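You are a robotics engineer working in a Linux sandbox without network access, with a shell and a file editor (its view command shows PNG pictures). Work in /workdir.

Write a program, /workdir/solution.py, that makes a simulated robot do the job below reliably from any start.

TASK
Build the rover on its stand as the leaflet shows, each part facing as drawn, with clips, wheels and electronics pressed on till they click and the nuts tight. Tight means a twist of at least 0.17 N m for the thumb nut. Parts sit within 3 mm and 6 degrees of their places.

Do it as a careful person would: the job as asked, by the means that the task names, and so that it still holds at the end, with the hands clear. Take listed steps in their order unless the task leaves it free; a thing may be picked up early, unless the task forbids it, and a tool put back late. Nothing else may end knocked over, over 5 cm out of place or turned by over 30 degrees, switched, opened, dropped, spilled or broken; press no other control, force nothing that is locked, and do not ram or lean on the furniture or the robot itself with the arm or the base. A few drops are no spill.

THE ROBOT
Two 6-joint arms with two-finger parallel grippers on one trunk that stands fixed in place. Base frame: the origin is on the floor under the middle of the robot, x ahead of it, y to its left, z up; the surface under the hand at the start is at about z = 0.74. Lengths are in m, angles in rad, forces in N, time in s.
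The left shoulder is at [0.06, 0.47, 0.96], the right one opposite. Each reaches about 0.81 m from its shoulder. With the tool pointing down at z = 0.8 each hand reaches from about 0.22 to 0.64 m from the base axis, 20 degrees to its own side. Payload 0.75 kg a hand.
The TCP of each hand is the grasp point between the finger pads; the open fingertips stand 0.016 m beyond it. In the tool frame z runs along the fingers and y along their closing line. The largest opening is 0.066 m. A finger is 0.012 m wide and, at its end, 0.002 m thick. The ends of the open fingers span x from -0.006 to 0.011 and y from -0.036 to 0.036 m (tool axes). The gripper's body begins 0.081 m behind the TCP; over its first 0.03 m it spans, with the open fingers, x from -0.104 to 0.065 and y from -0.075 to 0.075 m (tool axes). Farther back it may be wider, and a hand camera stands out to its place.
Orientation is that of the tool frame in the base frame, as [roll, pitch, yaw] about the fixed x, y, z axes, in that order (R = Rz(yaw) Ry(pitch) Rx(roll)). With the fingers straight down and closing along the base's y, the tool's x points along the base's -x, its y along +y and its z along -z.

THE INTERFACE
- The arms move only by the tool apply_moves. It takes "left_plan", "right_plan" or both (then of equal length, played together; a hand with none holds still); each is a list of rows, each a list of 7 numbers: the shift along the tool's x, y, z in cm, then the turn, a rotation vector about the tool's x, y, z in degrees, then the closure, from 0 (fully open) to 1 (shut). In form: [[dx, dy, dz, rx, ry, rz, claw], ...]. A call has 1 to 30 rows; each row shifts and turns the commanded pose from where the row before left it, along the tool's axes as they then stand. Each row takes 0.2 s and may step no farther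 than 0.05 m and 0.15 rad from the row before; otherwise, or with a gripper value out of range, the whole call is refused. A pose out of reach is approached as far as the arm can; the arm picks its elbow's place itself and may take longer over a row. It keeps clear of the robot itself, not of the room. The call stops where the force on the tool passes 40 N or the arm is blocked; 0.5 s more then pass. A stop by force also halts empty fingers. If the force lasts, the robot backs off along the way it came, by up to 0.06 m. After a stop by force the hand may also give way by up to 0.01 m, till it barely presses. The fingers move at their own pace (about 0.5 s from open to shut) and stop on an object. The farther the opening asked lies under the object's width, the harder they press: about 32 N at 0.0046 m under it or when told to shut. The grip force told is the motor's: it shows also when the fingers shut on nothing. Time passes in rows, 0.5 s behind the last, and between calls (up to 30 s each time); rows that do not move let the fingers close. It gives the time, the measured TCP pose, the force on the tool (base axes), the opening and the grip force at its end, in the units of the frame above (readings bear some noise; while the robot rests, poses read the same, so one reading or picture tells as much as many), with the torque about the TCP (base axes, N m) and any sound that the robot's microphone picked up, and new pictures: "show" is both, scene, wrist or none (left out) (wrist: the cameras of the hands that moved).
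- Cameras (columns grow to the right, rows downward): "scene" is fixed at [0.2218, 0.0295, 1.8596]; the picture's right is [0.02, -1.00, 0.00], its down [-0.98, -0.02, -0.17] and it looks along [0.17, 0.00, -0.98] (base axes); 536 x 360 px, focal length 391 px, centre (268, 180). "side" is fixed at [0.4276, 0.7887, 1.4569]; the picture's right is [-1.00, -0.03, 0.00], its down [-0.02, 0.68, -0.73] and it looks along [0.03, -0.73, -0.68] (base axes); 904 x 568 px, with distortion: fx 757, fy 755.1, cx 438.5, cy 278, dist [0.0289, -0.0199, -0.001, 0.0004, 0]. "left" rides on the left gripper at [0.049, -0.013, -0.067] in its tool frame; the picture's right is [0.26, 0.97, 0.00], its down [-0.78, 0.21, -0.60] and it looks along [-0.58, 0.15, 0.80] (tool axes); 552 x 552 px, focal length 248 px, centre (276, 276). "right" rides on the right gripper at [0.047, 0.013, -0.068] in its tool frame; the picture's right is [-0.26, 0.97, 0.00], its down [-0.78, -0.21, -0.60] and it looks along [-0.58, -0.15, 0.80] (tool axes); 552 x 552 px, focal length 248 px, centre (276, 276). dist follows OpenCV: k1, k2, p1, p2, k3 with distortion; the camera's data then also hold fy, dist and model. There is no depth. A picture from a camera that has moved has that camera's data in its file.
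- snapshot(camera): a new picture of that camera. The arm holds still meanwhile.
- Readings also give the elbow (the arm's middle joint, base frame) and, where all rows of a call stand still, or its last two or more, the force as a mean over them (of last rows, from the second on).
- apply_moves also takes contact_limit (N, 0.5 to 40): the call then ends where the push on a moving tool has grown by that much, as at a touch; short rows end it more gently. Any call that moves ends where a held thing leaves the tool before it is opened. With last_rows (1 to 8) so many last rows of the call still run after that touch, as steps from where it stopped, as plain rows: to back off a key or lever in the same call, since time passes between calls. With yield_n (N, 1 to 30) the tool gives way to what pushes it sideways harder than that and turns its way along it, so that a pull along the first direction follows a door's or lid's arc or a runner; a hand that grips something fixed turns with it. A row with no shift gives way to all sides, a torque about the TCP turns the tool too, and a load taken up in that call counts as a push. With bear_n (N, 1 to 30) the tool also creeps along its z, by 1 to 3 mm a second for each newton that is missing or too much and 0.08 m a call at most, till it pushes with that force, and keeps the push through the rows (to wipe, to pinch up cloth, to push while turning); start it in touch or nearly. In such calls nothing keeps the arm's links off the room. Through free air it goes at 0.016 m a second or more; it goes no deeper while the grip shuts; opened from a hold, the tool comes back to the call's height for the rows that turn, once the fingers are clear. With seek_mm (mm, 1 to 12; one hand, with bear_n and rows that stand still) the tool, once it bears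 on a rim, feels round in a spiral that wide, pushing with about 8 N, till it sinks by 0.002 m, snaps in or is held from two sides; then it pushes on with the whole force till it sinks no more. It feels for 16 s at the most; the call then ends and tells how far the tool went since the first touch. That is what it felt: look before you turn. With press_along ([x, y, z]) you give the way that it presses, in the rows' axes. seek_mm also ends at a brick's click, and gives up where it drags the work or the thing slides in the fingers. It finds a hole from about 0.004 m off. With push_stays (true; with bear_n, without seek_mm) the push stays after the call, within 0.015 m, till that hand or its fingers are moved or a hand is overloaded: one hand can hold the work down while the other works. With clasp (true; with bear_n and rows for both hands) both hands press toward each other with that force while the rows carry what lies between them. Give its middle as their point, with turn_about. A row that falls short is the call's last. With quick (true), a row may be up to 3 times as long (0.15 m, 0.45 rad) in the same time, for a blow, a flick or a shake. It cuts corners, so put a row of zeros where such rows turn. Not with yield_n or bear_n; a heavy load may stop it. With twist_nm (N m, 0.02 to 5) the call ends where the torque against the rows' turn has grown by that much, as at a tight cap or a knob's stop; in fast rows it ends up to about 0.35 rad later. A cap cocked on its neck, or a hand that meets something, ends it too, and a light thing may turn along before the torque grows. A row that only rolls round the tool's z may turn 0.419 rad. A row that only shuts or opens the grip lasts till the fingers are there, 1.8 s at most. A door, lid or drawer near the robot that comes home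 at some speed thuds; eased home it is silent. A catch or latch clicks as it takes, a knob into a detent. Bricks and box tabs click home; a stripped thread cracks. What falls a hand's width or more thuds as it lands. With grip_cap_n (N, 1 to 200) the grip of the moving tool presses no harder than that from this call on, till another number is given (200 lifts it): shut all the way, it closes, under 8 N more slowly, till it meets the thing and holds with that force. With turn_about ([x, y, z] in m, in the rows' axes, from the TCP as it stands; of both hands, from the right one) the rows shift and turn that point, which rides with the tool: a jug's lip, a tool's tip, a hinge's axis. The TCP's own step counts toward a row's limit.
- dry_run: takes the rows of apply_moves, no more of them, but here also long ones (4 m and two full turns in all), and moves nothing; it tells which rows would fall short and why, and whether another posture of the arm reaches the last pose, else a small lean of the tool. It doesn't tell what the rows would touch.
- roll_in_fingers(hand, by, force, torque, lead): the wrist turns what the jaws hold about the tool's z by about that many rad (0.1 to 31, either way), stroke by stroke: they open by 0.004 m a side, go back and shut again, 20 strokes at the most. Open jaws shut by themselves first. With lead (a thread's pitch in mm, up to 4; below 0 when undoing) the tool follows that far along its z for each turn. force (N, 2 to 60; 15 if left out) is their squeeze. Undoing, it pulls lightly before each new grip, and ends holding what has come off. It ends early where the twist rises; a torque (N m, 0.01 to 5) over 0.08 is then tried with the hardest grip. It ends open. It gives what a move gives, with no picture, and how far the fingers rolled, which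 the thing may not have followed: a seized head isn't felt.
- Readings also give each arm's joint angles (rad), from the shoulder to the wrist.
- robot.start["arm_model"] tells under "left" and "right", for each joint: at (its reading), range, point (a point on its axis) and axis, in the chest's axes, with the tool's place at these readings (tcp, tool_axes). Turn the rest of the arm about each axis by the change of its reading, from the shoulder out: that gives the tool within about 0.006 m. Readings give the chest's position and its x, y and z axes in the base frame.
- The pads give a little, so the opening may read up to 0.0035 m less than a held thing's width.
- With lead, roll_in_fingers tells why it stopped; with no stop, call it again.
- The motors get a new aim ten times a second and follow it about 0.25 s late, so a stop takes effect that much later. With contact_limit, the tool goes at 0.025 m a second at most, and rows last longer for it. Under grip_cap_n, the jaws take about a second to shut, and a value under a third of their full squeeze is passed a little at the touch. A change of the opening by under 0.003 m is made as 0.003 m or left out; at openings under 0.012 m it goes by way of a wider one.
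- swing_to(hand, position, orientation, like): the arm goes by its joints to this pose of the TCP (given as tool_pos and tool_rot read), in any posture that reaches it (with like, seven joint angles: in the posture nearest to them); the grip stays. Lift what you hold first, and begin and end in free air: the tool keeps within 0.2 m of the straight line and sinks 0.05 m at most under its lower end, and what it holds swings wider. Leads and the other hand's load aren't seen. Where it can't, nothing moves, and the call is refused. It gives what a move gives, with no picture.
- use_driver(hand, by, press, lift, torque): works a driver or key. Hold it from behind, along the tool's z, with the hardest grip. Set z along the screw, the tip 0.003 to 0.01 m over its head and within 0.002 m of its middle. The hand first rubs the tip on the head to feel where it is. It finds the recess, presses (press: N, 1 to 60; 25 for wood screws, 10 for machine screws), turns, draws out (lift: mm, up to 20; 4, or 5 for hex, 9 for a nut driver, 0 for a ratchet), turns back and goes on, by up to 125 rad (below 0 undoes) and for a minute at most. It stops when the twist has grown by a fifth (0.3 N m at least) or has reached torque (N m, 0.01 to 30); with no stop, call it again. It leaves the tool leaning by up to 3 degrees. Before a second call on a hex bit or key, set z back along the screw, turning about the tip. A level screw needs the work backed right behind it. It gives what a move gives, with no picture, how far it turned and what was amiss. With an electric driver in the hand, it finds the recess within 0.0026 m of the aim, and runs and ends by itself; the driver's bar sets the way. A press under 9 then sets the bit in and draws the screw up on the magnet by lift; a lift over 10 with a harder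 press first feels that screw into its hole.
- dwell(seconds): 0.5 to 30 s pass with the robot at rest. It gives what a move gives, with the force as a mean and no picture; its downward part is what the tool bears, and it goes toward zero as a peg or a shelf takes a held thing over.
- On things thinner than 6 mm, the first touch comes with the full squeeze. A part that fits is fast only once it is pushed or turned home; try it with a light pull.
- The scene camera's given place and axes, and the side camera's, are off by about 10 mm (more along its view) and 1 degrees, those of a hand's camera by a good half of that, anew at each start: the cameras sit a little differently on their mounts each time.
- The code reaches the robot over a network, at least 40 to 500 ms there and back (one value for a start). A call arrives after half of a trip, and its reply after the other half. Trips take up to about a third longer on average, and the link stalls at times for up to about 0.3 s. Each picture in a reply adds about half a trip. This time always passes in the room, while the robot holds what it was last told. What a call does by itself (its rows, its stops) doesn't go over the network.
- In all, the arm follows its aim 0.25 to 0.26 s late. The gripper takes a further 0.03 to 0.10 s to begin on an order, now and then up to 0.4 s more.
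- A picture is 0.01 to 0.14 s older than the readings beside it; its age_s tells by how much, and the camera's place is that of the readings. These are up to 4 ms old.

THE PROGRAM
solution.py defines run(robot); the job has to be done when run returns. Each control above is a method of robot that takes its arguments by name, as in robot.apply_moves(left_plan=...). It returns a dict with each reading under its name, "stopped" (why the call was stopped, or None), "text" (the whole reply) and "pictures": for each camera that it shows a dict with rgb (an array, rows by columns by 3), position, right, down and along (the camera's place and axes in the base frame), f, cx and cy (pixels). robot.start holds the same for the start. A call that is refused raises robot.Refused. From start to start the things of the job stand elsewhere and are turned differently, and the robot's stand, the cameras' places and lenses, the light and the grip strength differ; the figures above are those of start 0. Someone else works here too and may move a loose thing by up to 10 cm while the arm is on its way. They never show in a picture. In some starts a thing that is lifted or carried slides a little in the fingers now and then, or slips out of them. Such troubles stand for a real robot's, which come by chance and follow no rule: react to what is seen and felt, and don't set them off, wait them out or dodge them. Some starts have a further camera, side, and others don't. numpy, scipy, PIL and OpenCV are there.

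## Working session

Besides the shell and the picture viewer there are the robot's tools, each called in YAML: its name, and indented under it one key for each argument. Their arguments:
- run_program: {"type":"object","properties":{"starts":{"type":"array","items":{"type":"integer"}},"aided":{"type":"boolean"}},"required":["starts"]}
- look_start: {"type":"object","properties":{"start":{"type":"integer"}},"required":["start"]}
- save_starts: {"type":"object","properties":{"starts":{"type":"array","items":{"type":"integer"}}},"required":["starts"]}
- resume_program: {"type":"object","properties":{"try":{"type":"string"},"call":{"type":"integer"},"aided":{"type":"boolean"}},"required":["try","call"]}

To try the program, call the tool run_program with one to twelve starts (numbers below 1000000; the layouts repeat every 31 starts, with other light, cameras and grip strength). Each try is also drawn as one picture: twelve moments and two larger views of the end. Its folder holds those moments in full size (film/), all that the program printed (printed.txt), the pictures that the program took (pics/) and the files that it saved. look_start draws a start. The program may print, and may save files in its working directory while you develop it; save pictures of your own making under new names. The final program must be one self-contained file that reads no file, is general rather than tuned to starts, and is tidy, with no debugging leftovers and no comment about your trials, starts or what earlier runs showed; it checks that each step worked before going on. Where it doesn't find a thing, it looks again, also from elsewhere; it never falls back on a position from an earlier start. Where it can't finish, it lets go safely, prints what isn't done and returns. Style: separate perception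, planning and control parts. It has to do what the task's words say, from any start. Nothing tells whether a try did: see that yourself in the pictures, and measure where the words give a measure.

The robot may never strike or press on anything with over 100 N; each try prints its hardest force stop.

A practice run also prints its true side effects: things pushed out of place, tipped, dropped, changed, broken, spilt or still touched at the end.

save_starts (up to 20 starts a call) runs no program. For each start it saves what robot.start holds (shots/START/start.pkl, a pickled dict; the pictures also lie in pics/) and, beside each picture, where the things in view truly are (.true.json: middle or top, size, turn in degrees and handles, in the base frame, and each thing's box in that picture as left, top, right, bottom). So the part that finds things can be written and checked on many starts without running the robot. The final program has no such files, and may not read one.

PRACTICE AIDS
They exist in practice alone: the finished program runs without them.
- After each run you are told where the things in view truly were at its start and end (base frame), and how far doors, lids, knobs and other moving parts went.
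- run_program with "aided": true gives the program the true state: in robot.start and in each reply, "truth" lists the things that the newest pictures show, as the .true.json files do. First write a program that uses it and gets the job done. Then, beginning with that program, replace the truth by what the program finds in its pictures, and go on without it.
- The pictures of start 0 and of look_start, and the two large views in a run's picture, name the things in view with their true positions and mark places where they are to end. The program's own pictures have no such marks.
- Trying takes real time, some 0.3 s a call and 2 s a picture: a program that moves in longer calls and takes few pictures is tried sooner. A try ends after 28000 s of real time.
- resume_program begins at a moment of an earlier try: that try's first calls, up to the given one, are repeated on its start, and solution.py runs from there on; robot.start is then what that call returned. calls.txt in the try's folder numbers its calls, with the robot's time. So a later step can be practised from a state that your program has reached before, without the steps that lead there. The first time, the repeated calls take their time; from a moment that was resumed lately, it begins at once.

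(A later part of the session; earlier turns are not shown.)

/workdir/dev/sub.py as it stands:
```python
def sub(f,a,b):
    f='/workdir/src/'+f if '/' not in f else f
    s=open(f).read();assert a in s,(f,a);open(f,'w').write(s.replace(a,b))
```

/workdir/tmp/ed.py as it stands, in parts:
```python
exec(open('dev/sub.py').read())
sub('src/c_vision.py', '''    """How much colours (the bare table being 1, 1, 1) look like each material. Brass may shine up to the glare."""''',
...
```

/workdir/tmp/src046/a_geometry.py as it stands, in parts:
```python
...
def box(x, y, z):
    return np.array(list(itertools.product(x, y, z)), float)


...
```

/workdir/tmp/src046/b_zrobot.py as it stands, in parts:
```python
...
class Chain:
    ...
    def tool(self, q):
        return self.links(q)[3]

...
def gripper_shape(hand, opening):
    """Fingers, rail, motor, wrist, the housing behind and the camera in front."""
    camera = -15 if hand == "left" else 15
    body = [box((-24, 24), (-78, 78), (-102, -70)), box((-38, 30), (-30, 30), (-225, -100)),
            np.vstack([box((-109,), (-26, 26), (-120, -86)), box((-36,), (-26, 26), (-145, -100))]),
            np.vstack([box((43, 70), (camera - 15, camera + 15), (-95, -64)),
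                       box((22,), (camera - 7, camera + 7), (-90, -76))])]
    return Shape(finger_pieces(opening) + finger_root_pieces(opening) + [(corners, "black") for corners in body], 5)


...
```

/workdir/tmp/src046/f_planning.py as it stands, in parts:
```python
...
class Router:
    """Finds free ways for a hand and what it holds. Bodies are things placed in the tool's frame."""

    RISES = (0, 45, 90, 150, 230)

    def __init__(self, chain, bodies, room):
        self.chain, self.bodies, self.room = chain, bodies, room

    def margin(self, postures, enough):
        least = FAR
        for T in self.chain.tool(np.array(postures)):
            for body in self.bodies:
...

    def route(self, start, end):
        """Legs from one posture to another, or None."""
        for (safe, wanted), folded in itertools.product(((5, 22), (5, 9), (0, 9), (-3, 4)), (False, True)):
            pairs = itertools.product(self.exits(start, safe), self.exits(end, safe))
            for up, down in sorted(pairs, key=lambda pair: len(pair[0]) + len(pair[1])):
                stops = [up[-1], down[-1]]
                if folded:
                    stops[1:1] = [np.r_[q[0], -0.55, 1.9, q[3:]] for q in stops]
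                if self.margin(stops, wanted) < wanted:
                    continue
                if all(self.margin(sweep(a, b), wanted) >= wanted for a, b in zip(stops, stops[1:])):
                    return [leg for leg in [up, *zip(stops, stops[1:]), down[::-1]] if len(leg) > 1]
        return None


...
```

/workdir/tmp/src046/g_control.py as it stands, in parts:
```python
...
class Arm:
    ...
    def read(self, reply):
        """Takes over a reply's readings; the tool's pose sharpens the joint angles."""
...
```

```bash
cd /workdir; cat > tmp/e1.py <<'EOF'
exec(open('dev/sub.py').read())
sub('src/b_zrobot.py','''    body = [box((-24, 24), (-78, 78), (-102, -70)), box((-38, 30), (-30, 30), (-225, -100)),
            np.vstack([box((-109,), (-26, 26), (-120, -86)), box((-36,), (-26, 26), (-145, -100))]),
''','''    body = [np.vstack([box((-24, 24), (-78, 78), (-102, -70)), box((-34,), (-78, 78), (-102, -82))]),
            box((-38, 30), (-30, 30), (-225, -100)),
            np.vstack([box((-109,), (-26, 26), (-120, -86)), box((-30,), (-26, 26), (-145, -82))]),
''')
sub('src/f_planning.py','RISES = (0, 45, 90, 150, 230)','RISES = (0, 25, 50, 80, 110, 160, 230)')
sub('src/f_planning.py','''    def route(self, start, end):
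        """Legs from one posture to another, or None."""
''','''    def route(self, start, end):
        """Legs from one posture to another, no higher than need be, or None."""
        def effort(ways):
            return max(self.chain.tool(way[-1])[2, 3] for way in ways) + 3 * sum(map(len, ways))

''')
sub('src/f_planning.py','''            for up, down in sorted(pairs, key=lambda pair: len(pair[0]) + len(pair[1])):''','''            for up, down in sorted(pairs, key=effort):''')
EOF
python3 tmp/e1.py; cat tmp/par.sh; cat dev/plan_all.py; cat src/f_transfer.py
```

```text
#!/bin/bash
# par.sh "S list" args : plan_all on two cores
export OMP_NUM_THREADS=1 OPENBLAS_NUM_THREADS=1; cd /workdir; l="$1"; shift
echo $l | tr ' ' '\n' | xargs -P2 -I{} sh -c "python3 dev/plan_all.py {} $* > tmp/pl{}.txt 2>&1"; for s in $l; do cat tmp/pl$s.txt; done
# plan_all.py S.. [-v] [-k KIND]: whole assembly, planning only
exec(open('/workdir/dev/plan_lib.py').read())
args=sys.argv[1:];verbose='-v' in args;only=[globals()[a] for a in args if a.isupper()]
_LOG[0]=open('/dev/null','w');checkpoint=lambda st:None
def desc(v): return f"{v.arm.hand[0]}w{v.grasp.width:.0f}t{angle_between(v.T[:3, 2], -EZ) / DEG:.0f}"
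for s in [a for a in args if a.isdigit()]:
    st=stock(s);W=st.world;line=[];t0=time.time();print('=====',s,'stand',W.of(STAND)[0].T[:2,3].round(),'missing',[k.name for k in st.missing()])
    def take(v,p): st.cur=(v,p)
    def park(v): p=st.cur[1];p.T=v.stop.becomes.T;st.clearings[p]=0;line.append(f'({p.kind.name[-6:]} {desc(st.cur[0])})')
    def mount(v): p=st.cur[1];p.T=v.stop.T;p.seat=v.stop.seat;p.fast=p.seat.fix in ('drop','click');line.append(f'{p.kind.name[-6:]} {desc(v)}')
    def squeeze(p):
        c,v=plan_pinch(st.arms,p,W.obstacles(),WHEEL_AND_MOTOR)
        if not v: raise Trouble('no squeeze')
        p.fast=True;line.append(f'(sq {desc(v[0])} {c:.1f})')
    def screw(p):
        a,k=plan_stroke(W,st.arms,p)
        if a is None: raise Trouble('no stroke')
        p.fast=True;line.append(f'(st {a.hand[0]}{len(k)})')
    def fetch(v,p):
        a=v.arm;a.held=Load(p.kind,inv(v.T)@p.T,inv(p.T)@v.T,30);W.remove(p);a.tool=lambda:v.T;T=plan_unloading(W,a)
        line.append(f'(FETCH {p.kind.name} {desc(v)} {T is not None})');p.T=p.kind.settled(T@a.held.T);a.held=None;W.parts.append(p);st.clearings[p]=0;del a.tool
    st.squeeze,st.screw,st.fetch=squeeze,screw,fetch
    st.rehearse=st.search_around=lambda *a:None;st.take,st.park,st.mount,st.take_stock,st.update_map=take,park,mount,(lambda *a:None),(lambda:None)
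    for seat in st.seats:
        loose=[p for p in W.of(seat.kind) if p.loose()]
        if not loose: continue
        try:
            if only and seat.kind not in only: raise Trouble('skip')
            for k in range(10):
                try: st.advance(seat)
                except Trouble as t:
                    print('  trouble',t)
                    if k>1: raise
                if st.filled(seat): break
            else: raise Trouble('LOOP')
        except Trouble as t:
            if str(t)!='skip':
                print('  FAIL',seat.kind.name,seat.T[:2,3],t)
                if verbose: diag(st,Stop(loose[0].T),loose[0],'PICK');diag(st,st.goals([seat])[0],loose[0],'SEAT')
            loose=[p for p in W.of(seat.kind) if p.seat is seat]+loose;loose[0].T=st.goals([seat])[0].T;loose[0].seat=seat;loose[0].fast=True
    print('  %d transfers %.0fs:'%(len(line),time.time()-t0),', '.join(line if '-a' in args else [l for l in line if l[0]=='(']),flush=True)


# ======================================================================================
# Planning: grasps, and chains of transfers that bring a part to its seat
# ======================================================================================

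STROKE_STEP = 8 * DEG


class Grasp:
    """One way to pinch a kind of part; T is the tool's pose in the part's frame."""

    def __init__(self, T, width, cost):
        self.T, self.width, self.cost = T, width, cost
        self.opening = min(OPENING, round(width + 11))


@functools.lru_cache(maxsize=None)
def grasps_of(kind, pinches=None):
    grasps, itself = [], Thing(kind.body, np.eye(4))
    for (middle, axis, width, cost), sign, step in itertools.product(pinches or kind.pinches, SIDES, range(72)):
        y, z = sign * np.array(axis), rot(step * 5 * DEG * np.array(axis)) @ turn_onto(EX, np.array(axis)) @ EY
        R = np.c_[np.cross(y, z), y, z]
        grasp = Grasp(pose(middle - R @ PAD, R), width, cost)
        if kind is WHEEL and z[2] > -0.6 or kind.axle is EZ and sign < 0:
            continue
        if (clearance(Thing(gripper_shape("left", grasp.opening), grasp.T), itself) > 0.6
                and clearance(Thing(gripper_shape("left", round(width)), grasp.T), itself) > -0.8):
            grasps.append(grasp)
    return grasps


class Stop:
    """A pose in which a part is taken up or put down: on the table, or in a seat on a host at a known pose.

    becomes: the stop into which a part sinks when it is let go here.
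    """

    def __init__(self, T, seat=None, twists=(0,), becomes=None):
        self.T, self.seat, self.twists, self.becomes = T if seat is None else T @ seat.T, seat, twists, becomes or self
        self.way = -EZ if seat is None else T[:3, :3] @ seat.way
        self.out = -self.way * (25 if seat is None else seat.depth + 5)

    def poses(self, kind):
        """The part's poses that will do here, and their costs. Closing fingers may twist a loose part a little."""
        poses = [spin(angle * EZ, apply(self.T, kind.shape.centre)) @ self.T @ kind.symmetries for angle in self.twists]
        return np.vstack(poses), np.repeat(np.abs(self.twists) * 15, len(kind.symmetries))


def stop_of(part):
    """The stop at which a part is now."""
    if part.seat:
        return Stop(part.T @ inv(part.seat.T), part.seat)
    return Stop(part.T, None, np.arange(-2, 3) * 7 * DEG if part.kind.axle is None else (0,))


def parking_spots(kind, obstacles, table, shoulders):
    """Roomy places on the table: some that both arms reach, and some that suit each one."""
    cell, corner = 5.0, np.array([150.0, -750.0])
    free = np.zeros((300, 150), np.uint8)

    def paint(points, value):
        cv2.fillConvexPoly(free, cv2.convexHull(np.rint((points[:, :2] - corner) / cell).astype(np.int32)), value)

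    paint(table, 1)
    inside = cv2.distanceTransform(free, cv2.DIST_L2, 5) * cell
    free[:] = 1
    for thing in obstacles:
        paint(apply(thing.T, thing.shape.corners), 0)
    room = np.minimum(cv2.distanceTransform(free, cv2.DIST_L2, 5) * cell, np.where(inside > 0, inside + 25, 0))
    spots = np.moveaxis(np.mgrid[:300, :150][::-1], 0, -1) * cell + corner
    reach = np.linalg.norm(spots[..., None, :] - np.array(shoulders)[:, :2], axis=-1)
    least = np.sort(kind.shape.high - kind.shape.low)[1] / 2 + 8
    worth = np.where(room > least, np.minimum(room - kind.shape.radius, 35), -np.inf)
    chosen = []
    for awkward, count in ((reach.max(-1) - 540, 4), (np.abs(reach[..., 0] - 430) - 60, 3), (np.abs(reach[..., 1] - 430) - 60, 3)):
        score = worth - 0.4 * np.maximum(awkward, 0) - 0.02 * np.abs(spots[..., 1])
        for _ in range(count):
            best = np.unravel_index(score.argmax(), score.shape)
            if np.isfinite(score[best]):
                chosen.append(spots[best])
                score = np.where(np.linalg.norm(spots - spots[best], axis=-1) < 45, -np.inf, score)
    return chosen


def parking_stops(kind, spots, rests):
    stops = []
    for spot, (number, rest) in itertools.product(spots, enumerate(rests)):
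        for T in kind.headings(rest, 18):
            stops.append(Stop(placed(T, *spot, 0)))
            if number in kind.leans:
                stops.append(Stop(kind.grounded(stops[-1].T @ spin(kind.leans[number], kind.shape.centre)), becomes=stops[-1]))
    return stops


class Visit:
    """A hand at a stop: with which grasp, in which tool pose, and which loose parts are in its way."""

    def __init__(self, stop, arm, grasp, T, blockers):
        self.stop, self.arm, self.grasp, self.T, self.blockers = stop, arm, grasp, T, blockers

    def space(self, kind):
        """What the hand and the part take up there."""
        return [Thing(gripper_shape(self.arm.hand, self.grasp.opening), self.T), Thing(kind.body, self.stop.T)]


class Transfers:
    """Searches for the cheapest chain of transfers, testing for collisions only what seems worth it.

    Stops come in the order: start, parking stops, goals. A hold is an arm with a grasp.
    """

    TRANSFER, BLOCKER, UNTESTED = 3.0, 7.0, 0.3

    def __init__(self, kind, holds, start, parking, goals, room, keep_out):
        self.kind, self.holds, self.room, self.keep_out = kind, holds, room, keep_out
        self.stops, self.goals = [start] + parking + goals, len(goals)
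        self.becomes = np.array([self.stops.index(stop.becomes) for stop in self.stops])
        self.grips = np.array([grasp.T for _, grasp in holds])
        self.cost = [self.estimate(stop) + self.UNTESTED for stop in self.stops]
        self.edges, self.tested, self.fits = np.array([cost.min(0) for cost in self.cost]), {}, {}
        self.prices = np.array([grasp.cost for _, grasp in holds]) + self.TRANSFER

    def estimate(self, stop):
        """The cost of each symmetry and hold at a stop, as far as reach and the table decide it."""
        poses, extra = stop.poses(self.kind)
        tools = poses[:, None] @ self.grips
        cost = np.full(tools.shape[:2], np.inf, np.float32)
        for arm in {arm for arm, _ in self.holds}:
            usable = [a is arm and (grasp.cost < CARRY_ONLY or not stop.seat) for a, grasp in self.holds]
            chosen = (tools[..., 2, 2] < -0.4) & (np.abs(tools[..., 2, 1]) < 0.3) & usable
            T = tools[chosen]
            raised = T.copy()
            raised[:, :3, 3] += stop.out + 8 * EZ
            q, above = arm.chain.solve(T), arm.chain.solve(raised)
            lows = [(T[:, 2, :3] @ solid.corners.T).min(1) + T[:, 2, 3] - TABLE_Z for solid in gripper_shape(arm.hand, 21).solids]
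            clear = (np.min(lows[:4], axis=0) > 0.7) & (np.min(lows[4:], axis=0) > 6)
            sight = unit(PAD - arm.calibration.mount()[:3, 3])
            own = (arm.chain.strain(q) + arm.chain.strain(above) / 2 + 1.5 * (1 + T[:, 2, 2]) + 10 * T[:, 2, 1] ** 2
                   + (0.2 if stop.seat is None else 0.6) * (1 - (T[:, 2, :3] @ sight) ** 2))
            for failed in arm.failures:
                own = own + 2 * np.exp(-(((T - failed) * [1.7, 1.7, 1.7, 0.025]) ** 2).sum((1, 2)))
            cost[chosen] = np.where(clear & (np.abs(q - above).max(1) < 0.8), own, np.inf)
        return cost + extra[:, None]

    def toll(self, things, least, room):
        """The cost of tight room around things, and the loose parts that touch them. At worst they may graze the stand."""
        cost, blockers = 0.0, set()
        for thing in things:
            for obstacle, distance in room.within(thing, 8):
                if distance >= least:
                    cost = max(cost, 1.5 * ((8 - distance) / 8) ** 2)
                elif obstacle.part is not None and obstacle.part.loose():
                    blockers.add(obstacle.part)
                elif obstacle.part is not None and obstacle.part.kind is STAND and distance > least - 4.5:
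                    cost = max(cost, 6 + least - distance)
                else:
                    return np.inf, set()
        return cost + self.BLOCKER * len(blockers), blockers

    def test(self, number, symmetry, hold):
        stop, (arm, grasp) = self.stops[number], self.holds[hold]
        if number not in self.fits:
            parked = [Thing(self.kind.body, stop.T)] if 0 < number < len(self.stops) - self.goals else []
            self.fits[number] = self.toll(parked, 5, self.room)
            self.cost[number] += self.fits[number][0] + self.toll(parked, 8, self.keep_out)[0]
            self.edges[number] = self.cost[number].min(0)
            return
        T, shape = stop.poses(self.kind)[0][symmetry] @ grasp.T, gripper_shape(arm.hand, grasp.opening)
        height = height_over_table(Thing(shape, T))
        cost, blockers = np.inf, set()
        if height > 0.7:
            cost, blockers = self.toll([Thing(shape, pose(rise * EZ) @ T) for rise in (0, 18, 45)], 1.0, self.room)
        self.cost[number][symmetry, hold] += cost + 0.3 * max(0.0, 3 - height) - self.UNTESTED
        self.edges[number, hold] = self.cost[number][:, hold].min()
        self.tested[number, symmetry, hold] = Visit(stop, arm, grasp, T, blockers | self.fits[number][1])

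    def cheapest(self, in_hand, fewest):
        """The cost and the stop and hold of each visit of the best chain by the costs known so far."""
        reached, rounds, best = np.r_[0, np.full(len(self.stops) - 1, np.inf)], [], (np.inf, [])
        for count in range(1, 5):
            taking = reached[:, None] + self.edges[self.becomes]
            if in_hand and count == 1:
                taking[0] = np.r_[0, np.full(len(self.holds) - 1, np.inf)]
            origin = taking.argmin(0)
            putting = taking.min(0) + self.prices + self.edges
            rounds.append((origin, putting.argmin(1)))
            reached = putting.min(1)
            stop = len(self.stops) - self.goals + reached[-self.goals:].argmin()
            if count >= fewest and reached[stop] < best[0]:
                best = (reached[stop], [])
                for origins, holds in rounds[::-1]:
                    hold = holds[stop]
                    best[1][:0] = [(self.becomes[origins[hold]], hold), (stop, hold)]
                    stop = origins[hold]
            reached[0] = reached[-self.goals:] = np.inf
            if reached.min() + self.TRANSFER > best[0]:
                break
        return best

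    def search(self, in_hand=False, fewest=1):
        """The cost and the visits of the best chain. in_hand: the first hold has the part already."""
        for _ in range(12000):
            cost, chain = self.cheapest(in_hand, fewest)
            keys = [(stop, self.cost[stop][:, hold].argmin(), hold) for stop, hold in chain[in_hand:]]
            open_keys = [key for key in keys if key not in self.tested]
            if not open_keys:
                return cost, [self.tested[key] for key in keys]
            for key in open_keys:
                self.test(*key)
        return np.inf, []


def plan_pinch(arms, part, obstacles, pinches=None):
    """The cost and the visits for pinching a part where it is, among these obstacles."""
    holds = [(arm, grasp) for arm in arms for grasp in grasps_of(part.kind, pinches)]
    stop, room = stop_of(part), Room(obstacles)
    return Transfers(part.kind, holds, stop, [], [stop], room, room).search()


def plan_fetch(world, arms, part):
    """The visits for catching a part across its middle at any heading, with the fingers clear of it till they shut."""
    spot = Part(SPOT, pose([*part.middle()[:2], max(part.middle()[2], TABLE_Z + 8)]))
    return plan_pinch(arms, spot, world.obstacles(part) + [Thing(part.body, part.T)])[1]


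def plan_transfers(world, arms, part, goals, holder=None, aside=False, keep_out=()):
    """The visits that bring a part to one of the goals. holder: the arm that has it; aside: by way of the table."""
    holds = [(arm, grasp) for arm in arms for grasp in grasps_of(part.kind)]
    if holder:
        holds.insert(0, (holder, Grasp(inv(part.T), part.width, 0)))
    obstacles, keep_out = world.obstacles(part), [*world.unsafe(), *keep_out]
    start, rooms = Stop(np.eye(4)) if holder else stop_of(part), (Room(obstacles), Room(keep_out))
    cost, visits = (np.inf, []) if aside else Transfers(part.kind, holds, start, [], goals, *rooms).search(bool(holder))
    if cost > 2 * Transfers.TRANSFER + 1:
        shoulders = [arm.chain.shoulder for arm in arms]
        spots = parking_spots(part.kind, obstacles + keep_out, world.table, shoulders)
        search = Transfers(part.kind, holds, start, parking_stops(part.kind, spots, part.kind.usual_rests), goals, *rooms)
        cost, visits = search.search(bool(holder), 1 + aside)
        if cost > 3 * Transfers.TRANSFER + 10:
            fixed = [thing for thing in obstacles if thing.part is None or not thing.part.loose()]
            spots += parking_spots(part.kind, fixed + keep_out, world.table, shoulders)[:4]
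            rests = part.kind.usual_rests if visits else part.kind.rests
            search = Transfers(part.kind, holds, start, parking_stops(part.kind, spots, rests), goals, *rooms)
            cost, visits = search.search(bool(holder), 1 + aside)
    note("plan", part.kind.name, round(float(cost), 1), *[f"| {v.arm.hand[0]} w{v.grasp.width:.0f} {v.stop.T[:3, 3].round()} tilt {angle_between(v.T[:3, 2], -EZ) / DEG:.0f} {[b.kind.name for b in v.blockers] or ''}" for v in visits])  #D
    return cost, visits


def plan_unloading(world, arm):
    """A tool pose in which a load, however it hangs in the fingers, is just over a free place; or None."""
    obstacles, tool = world.obstacles(), arm.tool()
    router = Router(arm.chain, arm.bodies(), Room(obstacles))
    spots = parking_spots(arm.held.kind, obstacles + world.unsafe(), world.table, [arm.chain.shoulder] * 2)
    for spot, yaw in itertools.product(spots, (0, 30, -30, 60, -60, 90, -90, 135, -135, 180)):
        T = spin(yaw * DEG * EZ) @ tool
        height = min(height_over_table(Thing(body.shape, T @ body.T)) for body in arm.bodies())
        T = pose([*spot - apply(T @ arm.held.T, arm.held.shape.centre)[:2], 2 - height]) @ T
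        q = arm.chain.solve(np.array([T, pose(20 * EZ) @ T]))
        if arm.chain.allows(q).all() and router.margin(q, 1) >= 1:
            return T
    return None


def plan_stroke(world, arms, nut):
    """The arm and its tool's poses, a step of turning apart and in the nut's frame, for the best stroke to screw it on."""
    room, best = Room(world.obstacles(nut)), (np.inf, None, None)
    for arm, grasp in itertools.product(arms, grasps_of(NUT)):
        if grasp.T[2, 2] > -0.45 or grasp.cost:
            continue
        tools = np.array([spin(-k * STROKE_STEP * EZ) @ pose(EZ) @ grasp.T for k in range(70)])
        q = arm.chain.solve(nut.T @ tools)
        strain = np.maximum(arm.chain.strain(q), arm.chain.strain(arm.chain.solve(pose(30 * EZ) @ nut.T @ tools)))

        @functools.lru_cache(maxsize=None)
        def clear(k, opening, rise):
            return room.around(Thing(gripper_shape(arm.hand, opening), pose(rise * EZ) @ nut.T @ tools[k]), 1.5) >= 1.5

        windows = [(5 / (j - i) ** 0.7 + strain[i:j + 1].mean() + 0.2 * strain[i:j + 1].max() + 1 + grasp.T[2, 2], i, j)
                   for i in range(45) for j in range(i + 3, i + 26) if np.abs(np.diff(q[i:j + 1], axis=0)).max() < 0.4]
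        for cost, i, j in sorted(windows):
            if cost >= best[0]:
                break
            if all(clear(k % 45, 24, -1) and clear(k % 45, 32, 9) for k in range(i, j + 1)) and clear(i, 32, -1):
                best = (cost, arm, tools[i:j + 1])
    note("stroke", round(best[0], 2), best[1] and (best[1].hand, len(best[2]), round(angle_between(best[2][0][:3, 2], -EZ) / DEG)))  #D
    return best[1:]
```

```bash
cd /workdir; ls stocks | tr '\n' ' '; mkdir -p tmp/oldpl; cp tmp/pl*.txt tmp/oldpl/; (time tmp/par.sh "$(ls stocks | grep -oE '[0-9]+' | sort -n | uniq | tr '\n' ' ')") > tmp/par_all.txt 2>&1; grep -cE "=====" tmp/par_all.txt; grep -E "FAIL|trouble|Error|real" tmp/par_all.txt; grep -E "transfers" tmp/par_all.txt | cut -c1-20 | tr '\n' ' '
```

```text
10.pkl 11.pkl 13.pkl 3.pkl 5.pkl 7.pkl 6
  trouble there was no way to put the clip aside
  trouble there was no way to put the spacer aside
  FAIL chassis [0. 0.] there was no way to put the spacer aside
real	1m56.646s
  32 transfers 20s:    33 transfers 15s:    35 transfers 21s:    30 transfers 52s:    37 transfers 40s:    37 transfers 43s:  
```

```bash
cd /workdir; cat src/g_control.py; sed -n '/^class Kind/,/^def /p' src/b_models.py; sed -n '205,236p' src/b_models.py
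```

```text
# ======================================================================================
# Control: one arm
# ======================================================================================

class Trouble(Exception):
    """A step did not go as planned."""


class Arm:
    """Moves one arm by its joints, allowing for their give and friction. Poses and postures are true ones.

    failures: the tool's poses in which a grasp or a fitting went wrong.
    """

    STIFFNESS = np.array([45.0, 250, 230, 12, 115, 12])
    SAG = np.array([0, 2.85, 2.0, 0, 4.0, 0]) / 1000
    FRICTION = np.array([2.0, 3.5, 3.0, 1.0, 1.0, 2.0]) / 1000
    LOAD_FRICTION = np.array([0, 1.35, 0.2, 0, 0, 0]) / 1000
    DEADBAND = np.array([0.25, 0.5, 0.5, 1.0, 1.0, 2.0]) / 1000

    def __init__(self, robot, hand):
        self.robot, self.hand, side = robot, hand, 1 if hand == "left" else -1
        self.signs = np.array([-side, 1, 1, -side, 1, -side])
        self.chain = Chain((60, 470 * side, 960))
        self.home = np.array([0.35 * side, -0.5, 2.2, 0, 1.4, 0])
        self.closure, self.bias, self.held, self.sounds, self.failures = 0.0, np.eye(4), None, "", []
        self.read(robot.start)
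        mount = inv(self.chain.tool(self.reading)) @ Picture(robot.start["pictures"][hand]).T
        self.calibration = Calibration(self.chain, mount)
        self.restart(self.reading, True)

    def restart(self, command, lost):
        """Takes a posture for the robot's own aim. lost: whether that is only a guess."""
        self.aim, self.command, self.told, self.lost = self.reading, command, self.chain.tool(command), lost

    def read(self, reply):
        """Takes over a reply's readings; the tool's pose sharpens the joint angles."""
        q = np.array(reply[self.hand + "_joint angles"])[[0, 1, 3, 4, 5, 6]] * self.signs
        told = pose(np.array(reply[self.hand + "_tool_pos"]) * 1000,
                    Rotation.from_euler("xyz", reply[self.hand + "_tool_rot"]).as_matrix())
        origins, axes, _, T = self.chain.links(q)
        weights = np.repeat([1 / 0.08, 1 / 0.001], 3)
        slope = carried_along(T[:3, 3], origins, axes).T * weights[:, None]
        self.reading = q + np.linalg.solve(slope.T @ slope + np.eye(6) / 0.001 ** 2, slope.T @ (gap(T, told) * weights))
        self.opening = reply[self.hand + "_width"] * 1000
        self.force = np.array(reply.get(self.hand + "_mean force") or reply[self.hand + "_ft_force"])
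        self.reply, self.sounds = reply, self.sounds + str(reply.get("heard") or "")
        if reply.get('heard'): note('HEARD', reply['heard'])  #D

    def posture(self):
        return self.calibration.true(self.reading)

    def tool(self):
        return self.chain.tool(self.posture())

    def clicked(self):
        """Whether the last thing heard was a part snapping in, and not one popping off."""
        return self.sounds.rfind("snap") > self.sounds.rfind("pop")

    def gripping(self):
        """Whether the fingers are shut on something."""
        return self.closure == 1 and self.opening > 2.5

    def slipped(self):
        """Whether the fingers no longer have their load by the faces by which they lifted it."""
        return not self.gripping() or abs(self.opening - self.held.width) > 4

    def lead(self, q, way):
        """How far the command has to lie beyond a posture that is reached in this direction."""
        torque = self.chain.links(q)[2]
        drag = way * (self.FRICTION + self.LOAD_FRICTION * np.abs(torque))
        return drag - self.SAG * torque

    def swing(self, command):
        """Sets the robot's own aim outright. Only in free air."""
        T = self.chain.tool(command)
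        self.read(self.robot.swing_to(hand=self.hand, position=(T[:3, 3] / 1000).tolist(),
                                      orientation=Rotation.from_matrix(T[:3, :3]).as_euler("xyz").tolist(),
                                      like=np.insert(command * self.signs, 2, 0).tolist()))
        self.restart(command, False)

    def spaced(self, commands):
        """Commanded postures, with more between them where a row would be too long."""
        spaced, last = [], self.command
        for command in commands:
            for count in itertools.count(1):
                postures = last + (command - last) * np.linspace(0, 1, count + 1)[:, None]
                poses = self.chain.tool(postures)
                steps = np.array([gap(np.eye(4), inv(a) @ b) for a, b in zip(poses, poses[1:])])
                if np.linalg.norm(steps[:, :3], axis=1).max() < 48 and np.linalg.norm(steps[:, 3:], axis=1).max() < 0.145:
                    break
            spaced, last = spaced + list(postures[1:]), command
        return spaced

    def row(self, command):
        """The next row, toward a commanded posture. Rows count to two decimals; the rest goes into later ones."""
        step = gap(np.eye(4), inv(self.told) @ self.chain.tool(command))
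        shift, turn = np.round(step[:3] / 10, 2), np.round(step[3:] / DEG, 2)
        self.command, self.told = command, self.told @ pose(shift * 10, rot(turn * DEG))
        return [float(value) for value in (*shift, *turn, self.closure)]

    def send(self, commands, **options):
        """Plays commanded postures. Returns False if the robot stopped or fell short."""
        commands = self.spaced(commands)
        while commands:
            count = 30 if len(commands) > 34 else len(commands) if len(commands) <= 30 else len(commands) - 5
            rows, commands = [self.row(command) for command in commands[:count]], commands[count:]
            reply = self.robot.apply_moves(**{self.hand + "_plan": rows}, **({} if commands else options))
            self.read(reply)
            if reply["stopped"] or "out of reach" in reply["text"] or "would meet" in reply["text"]:
                note("STOPPED", self.hand, reply["stopped"] or reply["text"][:300].replace("\n", " "))  #D
                self.restart(self.reading + self.lead(self.reading, 0) / 2, True)
                return False
        return True

    def follow(self, path, still=0, push=None, **options):
        """Goes through postures, a row for each. push: a force (N) at the fingertips that swells meanwhile, then ends."""
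        command, commands = self.command, []
        for goal in self.calibration.reading(np.array(path)):
            way = np.where(np.abs(goal - self.aim) > self.DEADBAND, np.sign(goal - self.aim), 0)
            self.aim = np.where(way, goal, self.aim)
            low, high = self.aim + self.lead(self.aim, -1), self.aim + self.lead(self.aim, 1)
            command = np.where(way < 0, low, np.where(way > 0, high, np.clip(command, low, high)))
            commands.append(command)
        if push is not None:
            origins, axes, _, T = self.chain.links(self.aim)
            torque = carried_along(apply(T, FINGERTIP), origins, axes)[:, :3] @ push / 1000
            shares = np.r_[0, 0.35, 0.7, np.ones(len(commands) + 3), 0.5, 0]
            commands = list(commands + [command] * 8 + np.outer(shares, torque / self.STIFFNESS))
        return self.send(commands + commands[-1:] * still, **options)

    def paced(self, leg, speed):
        """Postures along a leg, a row apart, that start and end gently. Speed: mm a row."""
        leg = np.array(leg)
        fine = np.vstack([leg[:1]] + [sweep(a, b, 40)[1:] for a, b in zip(leg, leg[1:])])
        poses = self.chain.tool(fine)
        steps = np.array([gap(a, b) for a, b in zip(poses, poses[1:])])
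        lengths = np.maximum(np.linalg.norm(steps[:, :3], axis=1) / speed, np.linalg.norm(steps[:, 3:], axis=1) / 0.14)
        marks = np.r_[0, np.cumsum(np.maximum(lengths, np.abs(np.diff(fine, axis=0)).max(1) / 0.2) + 1e-9)]
        count = int(np.ceil(marks[-1] + 1.5))
        pace = np.minimum(1, 0.25 + 0.4 * np.minimum(np.arange(count), np.arange(count)[::-1]))
        at = np.cumsum(pace) / pace.sum() * marks[-1]
        return [np.array([np.interp(mark, marks, column) for column in fine.T]) for mark in at]

    def travel(self, legs, **options):
        if self.lost:
            with contextlib.suppress(self.robot.Refused):
                self.swing(self.reading + self.lead(self.reading, 0))
        self.bias = np.eye(4)
        return self.follow([q for leg in legs for q in self.paced(leg, 40)], **options)

    def glide(self, *poses, step=4.0, turn=0.05, still=2, **options):
        """Moves the tool straight from one nearby pose to the next, by about a step a row."""
        if not self.follow(self.line(poses, step, turn), still, **options):
            raise Trouble("the arm was stopped")

    def wind(self, poses, twist_nm):
        """Turns the tool through nearby poses. Returns whether the twist rose by so much that it ended there."""
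        if self.follow(self.line(poses, 4.0, 0.15), twist_nm=twist_nm):
            return False
        if "torque grew" not in str(self.reply["stopped"]):
            raise Trouble("the arm was stopped")
        self.relax()
        return True

    def line(self, poses, step, turn):
        first = self.calibration.true(self.aim)
        stops, path = [self.chain.tool(first)] + [self.bias @ T for T in poses], []
        for start, end in zip(stops, stops[1:]):
            miss = gap(start, end)
            count = int(max(norm(miss[:3]) / step, norm(miss[3:]) / turn)) + 1
            path += [blend(start, end, share) for share in np.linspace(0, 1, count + 1)[1:]]
        q = self.chain.solve(np.array(path))
        q[:, [3, 5]] = np.unwrap(np.vstack([first, q])[:, [3, 5]], axis=0)[1:]
        return np.clip(q, self.chain.LOW - 0.01, self.chain.HIGH + 0.01)

    def learn(self, point):
        """Allows from now on for how far the tool, at one of its points, fell short of its aim."""
        wanted = inv(self.bias) @ self.chain.tool(self.calibration.true(self.aim)) @ pose(point)
        miss = gap(self.tool() @ pose(point), wanted)
        self.bias = twist(miss * np.repeat([0.65, 0.5], 3), wanted[:3, 3]) @ self.bias

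    def close_in(self, T, point, way, distances, **options):
        """Nears a pose in short steps through free air, each of which corrects the next."""
        for distance in distances:
            self.glide(pose(-way * distance) @ T, **(options if distance == distances[-1] else {}))
            self.learn(point)

    def reach_in(self, T, distances):
        """Lowers the open fingers into a pose. If something keeps them from it, they rise again."""
        self.close_in(T, PAD, -EZ, distances)
        note("reached", apply(T, PAD) - apply(self.tool(), PAD))  #D
        if norm(apply(T, PAD) - apply(self.tool(), PAD)) > 6:
            self.failures.append(T)
            self.relax()
            self.glide(pose(30 * EZ) @ self.tool())
            raise Trouble("the open fingers meet something")

    def relax(self):
        """Takes back any push."""
        self.aim = self.reading
        self.send([self.reading + self.lead(self.reading, 0)] * 2)

    def set_opening(self, opening, **options):
        self.closure = float(np.clip(1 - opening / OPENING, 0, 1))
        self.send([self.command] * 2, **options)
        note("opening", opening, round(self.opening, 1), self.reply[self.hand + "_gripper_force"])  #D

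    def picture(self):
        """The picture that came with the last move, or a new one."""
        data = (self.reply.get("pictures") or {}).get(self.hand) if self.reply is not self.robot.start else None
        if data is None:
            self.send([self.command] * 2, show="wrist")
            data = self.reply["pictures"].get(self.hand) or self.robot.snapshot(camera=self.hand)["pictures"][self.hand]
        self.reply = {**self.reply, "pictures": None}
        return WristPicture(data, self.calibration, self.reading, self.opening, self.held is not None)

    def holds(self, kind):
        return self.held is not None and self.held.kind is kind

    def bodies(self):
        """The gripper and its load, in the tool's frame."""
        gripper = Thing(gripper_shape(self.hand, round(self.opening)), np.eye(4))
        return [gripper] + ([Thing(self.held.body, self.held.T)] if self.held else [])
class Kind:
    """A sort of part: its shape, the ways it can lie and the places where it can be pinched.

    clues: material, least and most area and height over the table of patches that give it away.
    downs: own directions that point down when it lies on the table; tumbles: more of them, for after a fall.
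    pinches: middle, closing direction, width and cost of each pair of faces that the fingers can take;
        those that cost CARRY_ONLY or more are no good for putting it into a seat.
    axle: its axis, if it is round; halves: axes about which half a turn changes nothing.
    perches: heights of its origin at which it may be found upright on a holder; cradle: the box of the first one.
    leans: by the number of a way to lie, a turn (own axes) with which it may be let go and still sinks into it.
    """

    def __init__(self, name, pieces, clues=(), downs=(-EZ,), pinches=(), axle=None, halves=(), perches=(), cradle=None,
                 leans=(), tumbles=()):
        self.name, self.clues, self.pinches, self.axle, self.leans = name, clues, pinches, axle, dict(leans)
        self.shape, self.body = Shape(pieces, 2.0), Shape([piece for piece in pieces if piece[1] != "hole"], 4.0)
        self.flips = [np.eye(4)] + [spin(np.pi * axis) for axis in halves]
        spins = [np.eye(4)] if axle is None else [spin(k * 15 * DEG * axle) for k in range(24)]
        self.symmetries = np.array([flip @ turn for flip in self.flips for turn in spins])
        self.rests = [self.resting(unit(down)) for down in [*downs, *tumbles]]
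        self.usual_rests = self.rests[:len(downs)]
        self.perches = [pose((0, 0, TABLE_Z + height)) for height in perches]
        self.cradle = cradle and Shape([(box(*cradle), "wood")], 8)

    def resting(self, down):
        """The pose, over the base's origin, in which it lies on the table on its face in this direction."""
        planes = ConvexHull(self.body.corners).equations
        centre = self.body.centre if self.axle is None else self.axle * (self.axle @ self.body.centre)
        face = planes[np.argmax(planes[:, :3] @ down / -(planes[:, :3] @ centre + planes[:, 3]))]
        R = turn_onto(face[:3], -EZ)
        return pose([*-(R @ centre)[:2], TABLE_Z - face[3]], R)

    def grounded(self, T):
        """A pose raised or lowered till it just touches the table."""
        return pose((0, 0, TABLE_Z - apply(T, self.body.corners)[:, 2].min())) @ T

    def headings(self, T, count):
        """A level pose turned to so many headings, or to one if that makes no difference."""
        upright = self.axle is not None and abs(T[2, :3] @ self.axle) > 0.9
        return [spin(2 * np.pi * k / count * EZ) @ T for k in range(1 if upright else count)]

    def stances(self, tumbled=False):
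        """The poses, over the base's origin, in which it is usually found; or the odd and propped ones after a fall."""
        count, levels = int(np.clip(self.shape.radius * 0.7, 18, 60)), self.perches[:1] + self.usual_rests
        if tumbled:
            props = [spin(min(0.48, 22 / self.shape.radius) * k * axis, TABLE_Z * EZ) for k in SIDES for axis in (EX, EY)]
            levels = self.rests[len(self.usual_rests):] + [self.grounded(prop @ rest) for prop in props for rest in self.rests[:3]]
        return [T for level in levels for T in self.headings(level, count)]

    def nearest(self, T, wanted):
        """Of all poses that look just like T, the one turned most like another."""
        poses = [T @ flip for flip in self.flips]
        if self.axle is not None:
            poses = [pose(P[:3, 3], turn_onto(wanted[:3, :3] @ self.axle, P[:3, :3] @ self.axle) @ wanted[:3, :3])
                     for P in poses]
        return max(poses, key=lambda P: (P[:3, :3] * wanted[:3, :3]).sum())

    def settled(self, T, levels=None):
        """The pose nearest to T in which it lies on the table or a holder, or as in one of the given poses."""
        options = []
        for rest, flip in itertools.product(levels or self.rests + self.perches, self.flips):
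            up = (rest @ flip)[2, :3]
            if self.axle is not None:
                lengthwise = up @ self.axle
                across = unit(T[2, :3] - self.axle * (T[2, :3] @ self.axle) + 1e-9 * EY)
                up = lengthwise * self.axle + np.sqrt(max(0.0, 1 - lengthwise ** 2)) * across
            options.append((norm([rest[2, 3] - T[2, 3], *100 * (up - T[2, :3])]), rest[2, 3], up))
        _, height, up = min(options, key=lambda option: option[0])
        return pose([*T[:2, 3], height], turn_onto(T[:3, :3] @ up, EZ) @ T[:3, :3])


STAND = Kind("stand", stand_pieces())
LEAFLET = Kind("leaflet", leaflet_pieces(), downs=[], perches=[0])
PEG_PLATE = Kind("peg plate", peg_plate_pieces(), [("wood", 2500, 12000, 8)], halves=[EZ])
DECK_REST = Kind("deck rest", deck_rest_pieces(), [("wood", 1200, 6000, 10)], halves=[EZ])
SOCKET_BLOCK = Kind("socket block", socket_block_pieces(), [("wood", 1200, 6000, 10)])
CHASSIS = Kind("chassis", chassis_pieces(), [("blue", 4000, 35000, 25)], perches=[23.7], cradle=((-45, 45), (-55, 75), (0, 18)),
               pinches=[((0, 2, 5), EX, 57.6, 0), ((0, 2, 6.6), EX, 57.6, 0.5)])
DECK = Kind("upper deck", deck_pieces(), [("black", 200, 3000, 25)], perches=[16], cradle=((-45, 45), (-55, 55), (0, 11)),
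            pinches=[((0, -8.5, 22), EY, 10, 0.3), ((0, -8.5, 19), EX, 44, 0)])
BATTERY = Kind("battery", battery_pieces(), [("green", 300, 5500, 15)], halves=[EZ], tumbles=[EZ, EY, EX],
               pinches=[((0, 0, 11), EY, 38, 0), ((0, 0, 10.3), EZ, 20.6, 2)]
               + [((x, 0, 15), EY, 38, 0.03 * abs(x)) for x in (-20, -10, 10, 20)])
MOTOR = Kind("motor", motor_pieces(), [("yellow", 400, 4000, 14)], [-EZ, EZ, -EX],
             [((0, -4, z), EX, 19.2, 0) for z in (-3, 3)] + [((0, -4, 0), EZ, 22, 0.2)], tumbles=[EY])
CLIP = Kind("clip", clip_pieces(), [("red", 120, 2000, 9)], [EY, -EZ, EX], halves=[EZ],
            pinches=[((0, 0, 3), EX, 26.6, 0), ((0, 0, 14), EX, 12, 0.4), ((0, 0, 11), EY, 15.2, 0.2)]
            + [((0, 2 * k, 11.2), EZ, 13.6, 1.5) for k in SIDES])
WHEEL = Kind("wheel", wheel_pieces(), [("black", 650, 8500, 38), ("yellow", 1200, 2800, 28)], tumbles=[EX, -EX],
             pinches=[((0, 0, 20), EX, 26, 0), ((0, 0, 26), EX, 26, 0.2), ((0, 0, -7), EY, 63, 2)],
             axle=EX, perches=[36], cradle=((-21, 21), (-30, 30), (0, 11)))
SPACER = Kind("spacer", spacer_pieces(), [("hole", 3, 70, 42), ("hole", 3, 70, 50), ("metal", 200, 1000, 7)], [-EZ, EX],
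              [((0, 0, 12), EX, 12, 0), ((0, 0, 17), EX, 12, 0.5), ((0, 0, 0), EX, 12, 0.3), ((0, 2.4, 11), EX, 12, 0.6)],
              axle=EZ, halves=[EX], perches=[29, 24.7])
NUT = Kind("thumb nut", nut_pieces(), [("hole", 3, 60, 13), ("brass", 100, 1150, 9)], [-EZ, EZ],
           [((0, 0, 8.5), EX, 24, 0), ((0, 0, 10.3), EX, 24, 0.6), ((0, 0, 4.6), EX, 24, 1.5)], axle=EZ, tumbles=[EX])
BOARD = Kind("board", board_pieces(), [("green", 500, 7000, 3)], tumbles=[EZ, EY],
             pinches=[((0, 0, 7), EX, 53.3, 0), ((0, 0, 8.6), EX, 53.3, 0.3), ((0, 27, 8), EX, 14.2, 2), ((0, 0, 2), EX, 53.3, 2)]
             + [((0, 14 * k, 8.3), EX, 53.3, 0.7) for k in SIDES] + [((24 * k, 0, 7.5), EY, 44, 2.5) for k in SIDES])
SENSOR = Kind("sensor", sensor_pieces(), [("blue", 100, 3000, 12)], [-EY, EY, (0, -0.4, 1)],
              [((0, -6, 15.5), EX, 41.6, 0), ((0, -2.5, 15.5), EX, 45, 0.3)]
              + [((17 * k, -2, 15.5), EZ, 21, 2) for k in SIDES], leans={1: -25 * DEG * EX})
BEACON = Kind("beacon", beacon_pieces(), [("orange", 110, 1500, 12)], [EX, EZ], [((0, 0, 11), EX, 20.8, 0)], axle=EZ)
SPOT = Kind("spot", [(rod(1, (-1, 1)), "other")], pinches=[((0, 0, 0), EX, width, width / 50) for width in (25, 38, 55)], axle=EZ)

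WHEEL_AND_MOTOR = tuple(((-11.5, 0, z), (np.cos(slant), 0, -np.sin(slant)), 55, cost)
                        for z, slant, cost in ((3, 0, 0), (5, 0, 0.3), (8, 0, 1), (8, 8 * DEG, 1.4)))
HOLDERS = [PEG_PLATE, SOCKET_BLOCK, DECK_REST]
KIT = {CHASSIS: 1, DECK: 1, WHEEL: 2, BATTERY: 1, MOTOR: 2, BOARD: 1, CLIP: 2, BEACON: 1, SENSOR: 1, NUT: 4, SPACER: 4}


class Seat:
    """A part's place on the rover.

    host: the kind that carries it; T: its pose in the host's frame; way: the direction in which it goes on.
    depth: how far it goes from the first touch; rim: the same from the last edge that can hold it up.
    tips: its points that touch first.
    fix: how it is made fast: "drop", "click", "squeeze" or "screw"; slack: how far short it may be before that.
    lean: the sideways share of a push that keeps the rover from tipping over the stand's edge.
    """

    def __init__(self, kind, host, T, depth, tips, fix="drop", slack=2.5, way=-EZ, lean=0, rim=None):
        self.kind, self.host, self.T, self.depth, self.way, self.lean = kind, host, T, depth, way, lean
        self.tips, self.fix, self.slack, self.rim = np.array(tips, float), fix, slack, rim or depth


def assembly_steps():
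               pinches=[((0, 2, 5), EX, 57.6, 0), ((0, 2, 6.6), EX, 57.6, 0.5)])
DECK = Kind("upper deck", deck_pieces(), [("black", 200, 3000, 25)], perches=[16], cradle=((-45, 45), (-55, 55), (0, 11)),
            pinches=[((0, -8.5, 22), EY, 10, 0.3), ((0, -8.5, 19), EX, 44, 0)])
BATTERY = Kind("battery", battery_pieces(), [("green", 300, 5500, 15)], halves=[EZ], tumbles=[EZ, EY, EX],
               pinches=[((0, 0, 11), EY, 38, 0), ((0, 0, 10.3), EZ, 20.6, 2)]
               + [((x, 0, 15), EY, 38, 0.03 * abs(x)) for x in (-20, -10, 10, 20)])
MOTOR = Kind("motor", motor_pieces(), [("yellow", 400, 4000, 14)], [-EZ, EZ, -EX],
             [((0, -4, z), EX, 19.2, 0) for z in (-3, 3)] + [((0, -4, 0), EZ, 22, 0.2)], tumbles=[EY])
CLIP = Kind("clip", clip_pieces(), [("red", 120, 2000, 9)], [EY, -EZ, EX], halves=[EZ],
            pinches=[((0, 0, 3), EX, 26.6, 0), ((0, 0, 14), EX, 12, 0.4), ((0, 0, 11), EY, 15.2, 0.2)]
            + [((0, 2 * k, 11.2), EZ, 13.6, 1.5) for k in SIDES])
WHEEL = Kind("wheel", wheel_pieces(), [("black", 650, 8500, 38), ("yellow", 1200, 2800, 28)], tumbles=[EX, -EX],
             pinches=[((0, 0, 20), EX, 26, 0), ((0, 0, 26), EX, 26, 0.2), ((0, 0, -7), EY, 63, 2)],
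             axle=EX, perches=[36], cradle=((-21, 21), (-30, 30), (0, 11)))
SPACER = Kind("spacer", spacer_pieces(), [("hole", 3, 70, 42), ("hole", 3, 70, 50), ("metal", 200, 1000, 7)], [-EZ, EX],
              [((0, 0, 12), EX, 12, 0), ((0, 0, 17), EX, 12, 0.5), ((0, 0, 0), EX, 12, 0.3), ((0, 2.4, 11), EX, 12, 0.6)],
              axle=EZ, halves=[EX], perches=[29, 24.7])
NUT = Kind("thumb nut", nut_pieces(), [("hole", 3, 60, 13), ("brass", 100, 1150, 9)], [-EZ, EZ],
           [((0, 0, 8.5), EX, 24, 0), ((0, 0, 10.3), EX, 24, 0.6), ((0, 0, 4.6), EX, 24, 1.5)], axle=EZ, tumbles=[EX])
BOARD = Kind("board", board_pieces(), [("green", 500, 7000, 3)], tumbles=[EZ, EY],
             pinches=[((0, 0, 7), EX, 53.3, 0), ((0, 0, 8.6), EX, 53.3, 0.3), ((0, 27, 8), EX, 14.2, 2), ((0, 0, 2), EX, 53.3, 2)]
             + [((0, 14 * k, 8.3), EX, 53.3, 0.7) for k in SIDES] + [((24 * k, 0, 7.5), EY, 44, 2.5) for k in SIDES])
SENSOR = Kind("sensor", sensor_pieces(), [("blue", 100, 3000, 12)], [-EY, EY, (0, -0.4, 1)],
              [((0, -6, 15.5), EX, 41.6, 0), ((0, -2.5, 15.5), EX, 45, 0.3)]
              + [((17 * k, -2, 15.5), EZ, 21, 2) for k in SIDES], leans={1: -25 * DEG * EX})
BEACON = Kind("beacon", beacon_pieces(), [("orange", 110, 1500, 12)], [EX, EZ], [((0, 0, 11), EX, 20.8, 0)], axle=EZ)
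SPOT = Kind("spot", [(rod(1, (-1, 1)), "other")], pinches=[((0, 0, 0), EX, width, width / 50) for width in (25, 38, 55)], axle=EZ)

WHEEL_AND_MOTOR = tuple(((-11.5, 0, z), (np.cos(slant), 0, -np.sin(slant)), 55, cost)
                        for z, slant, cost in ((3, 0, 0), (5, 0, 0.3), (8, 0, 1), (8, 8 * DEG, 1.4)))
HOLDERS = [PEG_PLATE, SOCKET_BLOCK, DECK_REST]
KIT = {CHASSIS: 1, DECK: 1, WHEEL: 2, BATTERY: 1, MOTOR: 2, BOARD: 1, CLIP: 2, BEACON: 1, SENSOR: 1, NUT: 4, SPACER: 4}
```

```bash
cd /workdir; cat tmp/par_all.txt | cut -c1-400; sed -n '/^def stock/,/^def /p' dev/plan_lib.py; ls runs/*/stock.pkl | head -50 | tr '\n' ' '; for s in 3; do cat tmp/oldpl/pl$s.txt | cut -c1-400; done
```

```text
===== 3 stand [475.   3.] missing ['spacer']
  32 transfers 20s: (motor rw19t15), (sensor rw42t20), (spacer lw12t30), (clip lw27t45), (clip rw27t45), (sq lw55t15 4.3), (sq rw55t15 4.2), (st r14), (st l9), (st r26), (st l26), (sensor rw45t40), (sensor lw42t36)
===== 5 stand [476.   3.] missing ['deck rest']
  33 transfers 15s: (clip lw27t0), (mb nut rw24t10), (clip lw27t45), (clip rw27t45), (sq lw55t15 4.3), (sq rw55t15 4.2), (st r14), (st l9), (st r26), (st l26), (beacon lw21t5), (sensor rw42t30), (sensor rw42t41)
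===== 7 stand [479.  -1.] missing []
  trouble there was no way to put the clip aside
  35 transfers 21s: (clip lw27t5), (FETCH clip rw38t45 True), (sensor rw45t30), (spacer lw12t30), (mb nut lw24t40), (clip lw27t35), (clip rw27t0), (clip rw27t45), (sq lw55t15 4.2), (sq rw55t15 4.2), (st r14), (st l9), (st r26), (st l26), (sensor rw42t41)
===== 10 stand [429. -49.] missing ['spacer', 'thumb nut']
  30 transfers 52s: (clip lw27t0), (clip lw27t35), (clip lw27t15), (clip lw27t35), (sq lw55t15 4.2), (sq rw55t10 4.2), (st r22), (st r10), (st r26), (sensor rw45t25), (sensor lw45t45), (sensor lw42t46)
===== 11 stand [427. -48.] missing []
  37 transfers 40s: (mb nut rw24t10), (board rw53t25), (r deck rw44t12), (motor rw19t5), (clip rw27t35), (clip lw14t5), (clip rw27t45), (sq lw55t15 4.2), (sq rw55t10 4.2), (st r22), (st l10), (st r26), (st r26), (beacon rw21t8), (sensor rw45t10), (sensor lw45t40), (sensor lw42t41)
===== 13 stand [422. -52.] missing []
  trouble there was no way to put the spacer aside
  FAIL chassis [0. 0.] there was no way to put the spacer aside
  37 transfers 43s: (motor rw19t0), (mb nut rw24t10), (FETCH spacer rw38t10 True), (clip rw27t0), (clip rw27t35), (clip rw27t0), (clip rw27t35), (sq lw55t15 4.3), (sq rw55t10 4.2), (spacer rw12t6), (st r26), (st r12), (st r26), (st r26), (board rw44t5), (sensor rw42t10), (sensor lw45t40), (sensor lw42t41)

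real	1m56.646s
user	3m1.043s
sys	0m12.319s
def stock(s):
    fs=sorted(glob.glob(f'/workdir/stocks/{s}.pkl'))
    st=load_state(fs[0]) if fs else load_state(f'/workdir/tmp/found{s}.pkl')[0]
    st.__class__=Builder;st.seats=[x for step in assembly_steps() for x in step];W=st.world;st.clearings=collections.Counter();W.__dict__.setdefault("around_deck",[]);W.__dict__.setdefault("disturbed",set())
    for p in W.parts: p.seat=None;p.part=None;p.levels=None;p.absences=0;p.fast=False
    for p in W.clutter: p.part=None
    for a in st.arms:
        c=a.calibration;a.held=None;a.failures=[];a.chain=c.chain=Chain(a.chain.shoulder)
        if not hasattr(c,'local'): c.local,c.local_doubt,c.locality=np.zeros(6),np.diag(c.LOCAL_SPREAD**2),np.zeros(6)
    W.clutter[0]=Thing(trunk_shape(),np.eye(4))
    if not fs: W.table=np.vstack([p.middle() for p in W.parts if p.kind is not LEAFLET]+[apply(W.of(LEAFLET)[0].T,[(0,-200,0),(0,200,0)])])
    return st
def diag(st,stop,part,name):
runs/014_start0/stock.pkl runs/014_start23/stock.pkl ===== 3 stand [475.   3.] missing ['spacer']
  30 transfers 16s: (motor rw19t15), (sensor rw42t20), (spacer lw12t30), (sq lw55t15 4.3), (sq rw55t15 4.2), (st r14), (st l9), (st r26), (st l26), (sensor rw45t40), (sensor lw42t36)
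```

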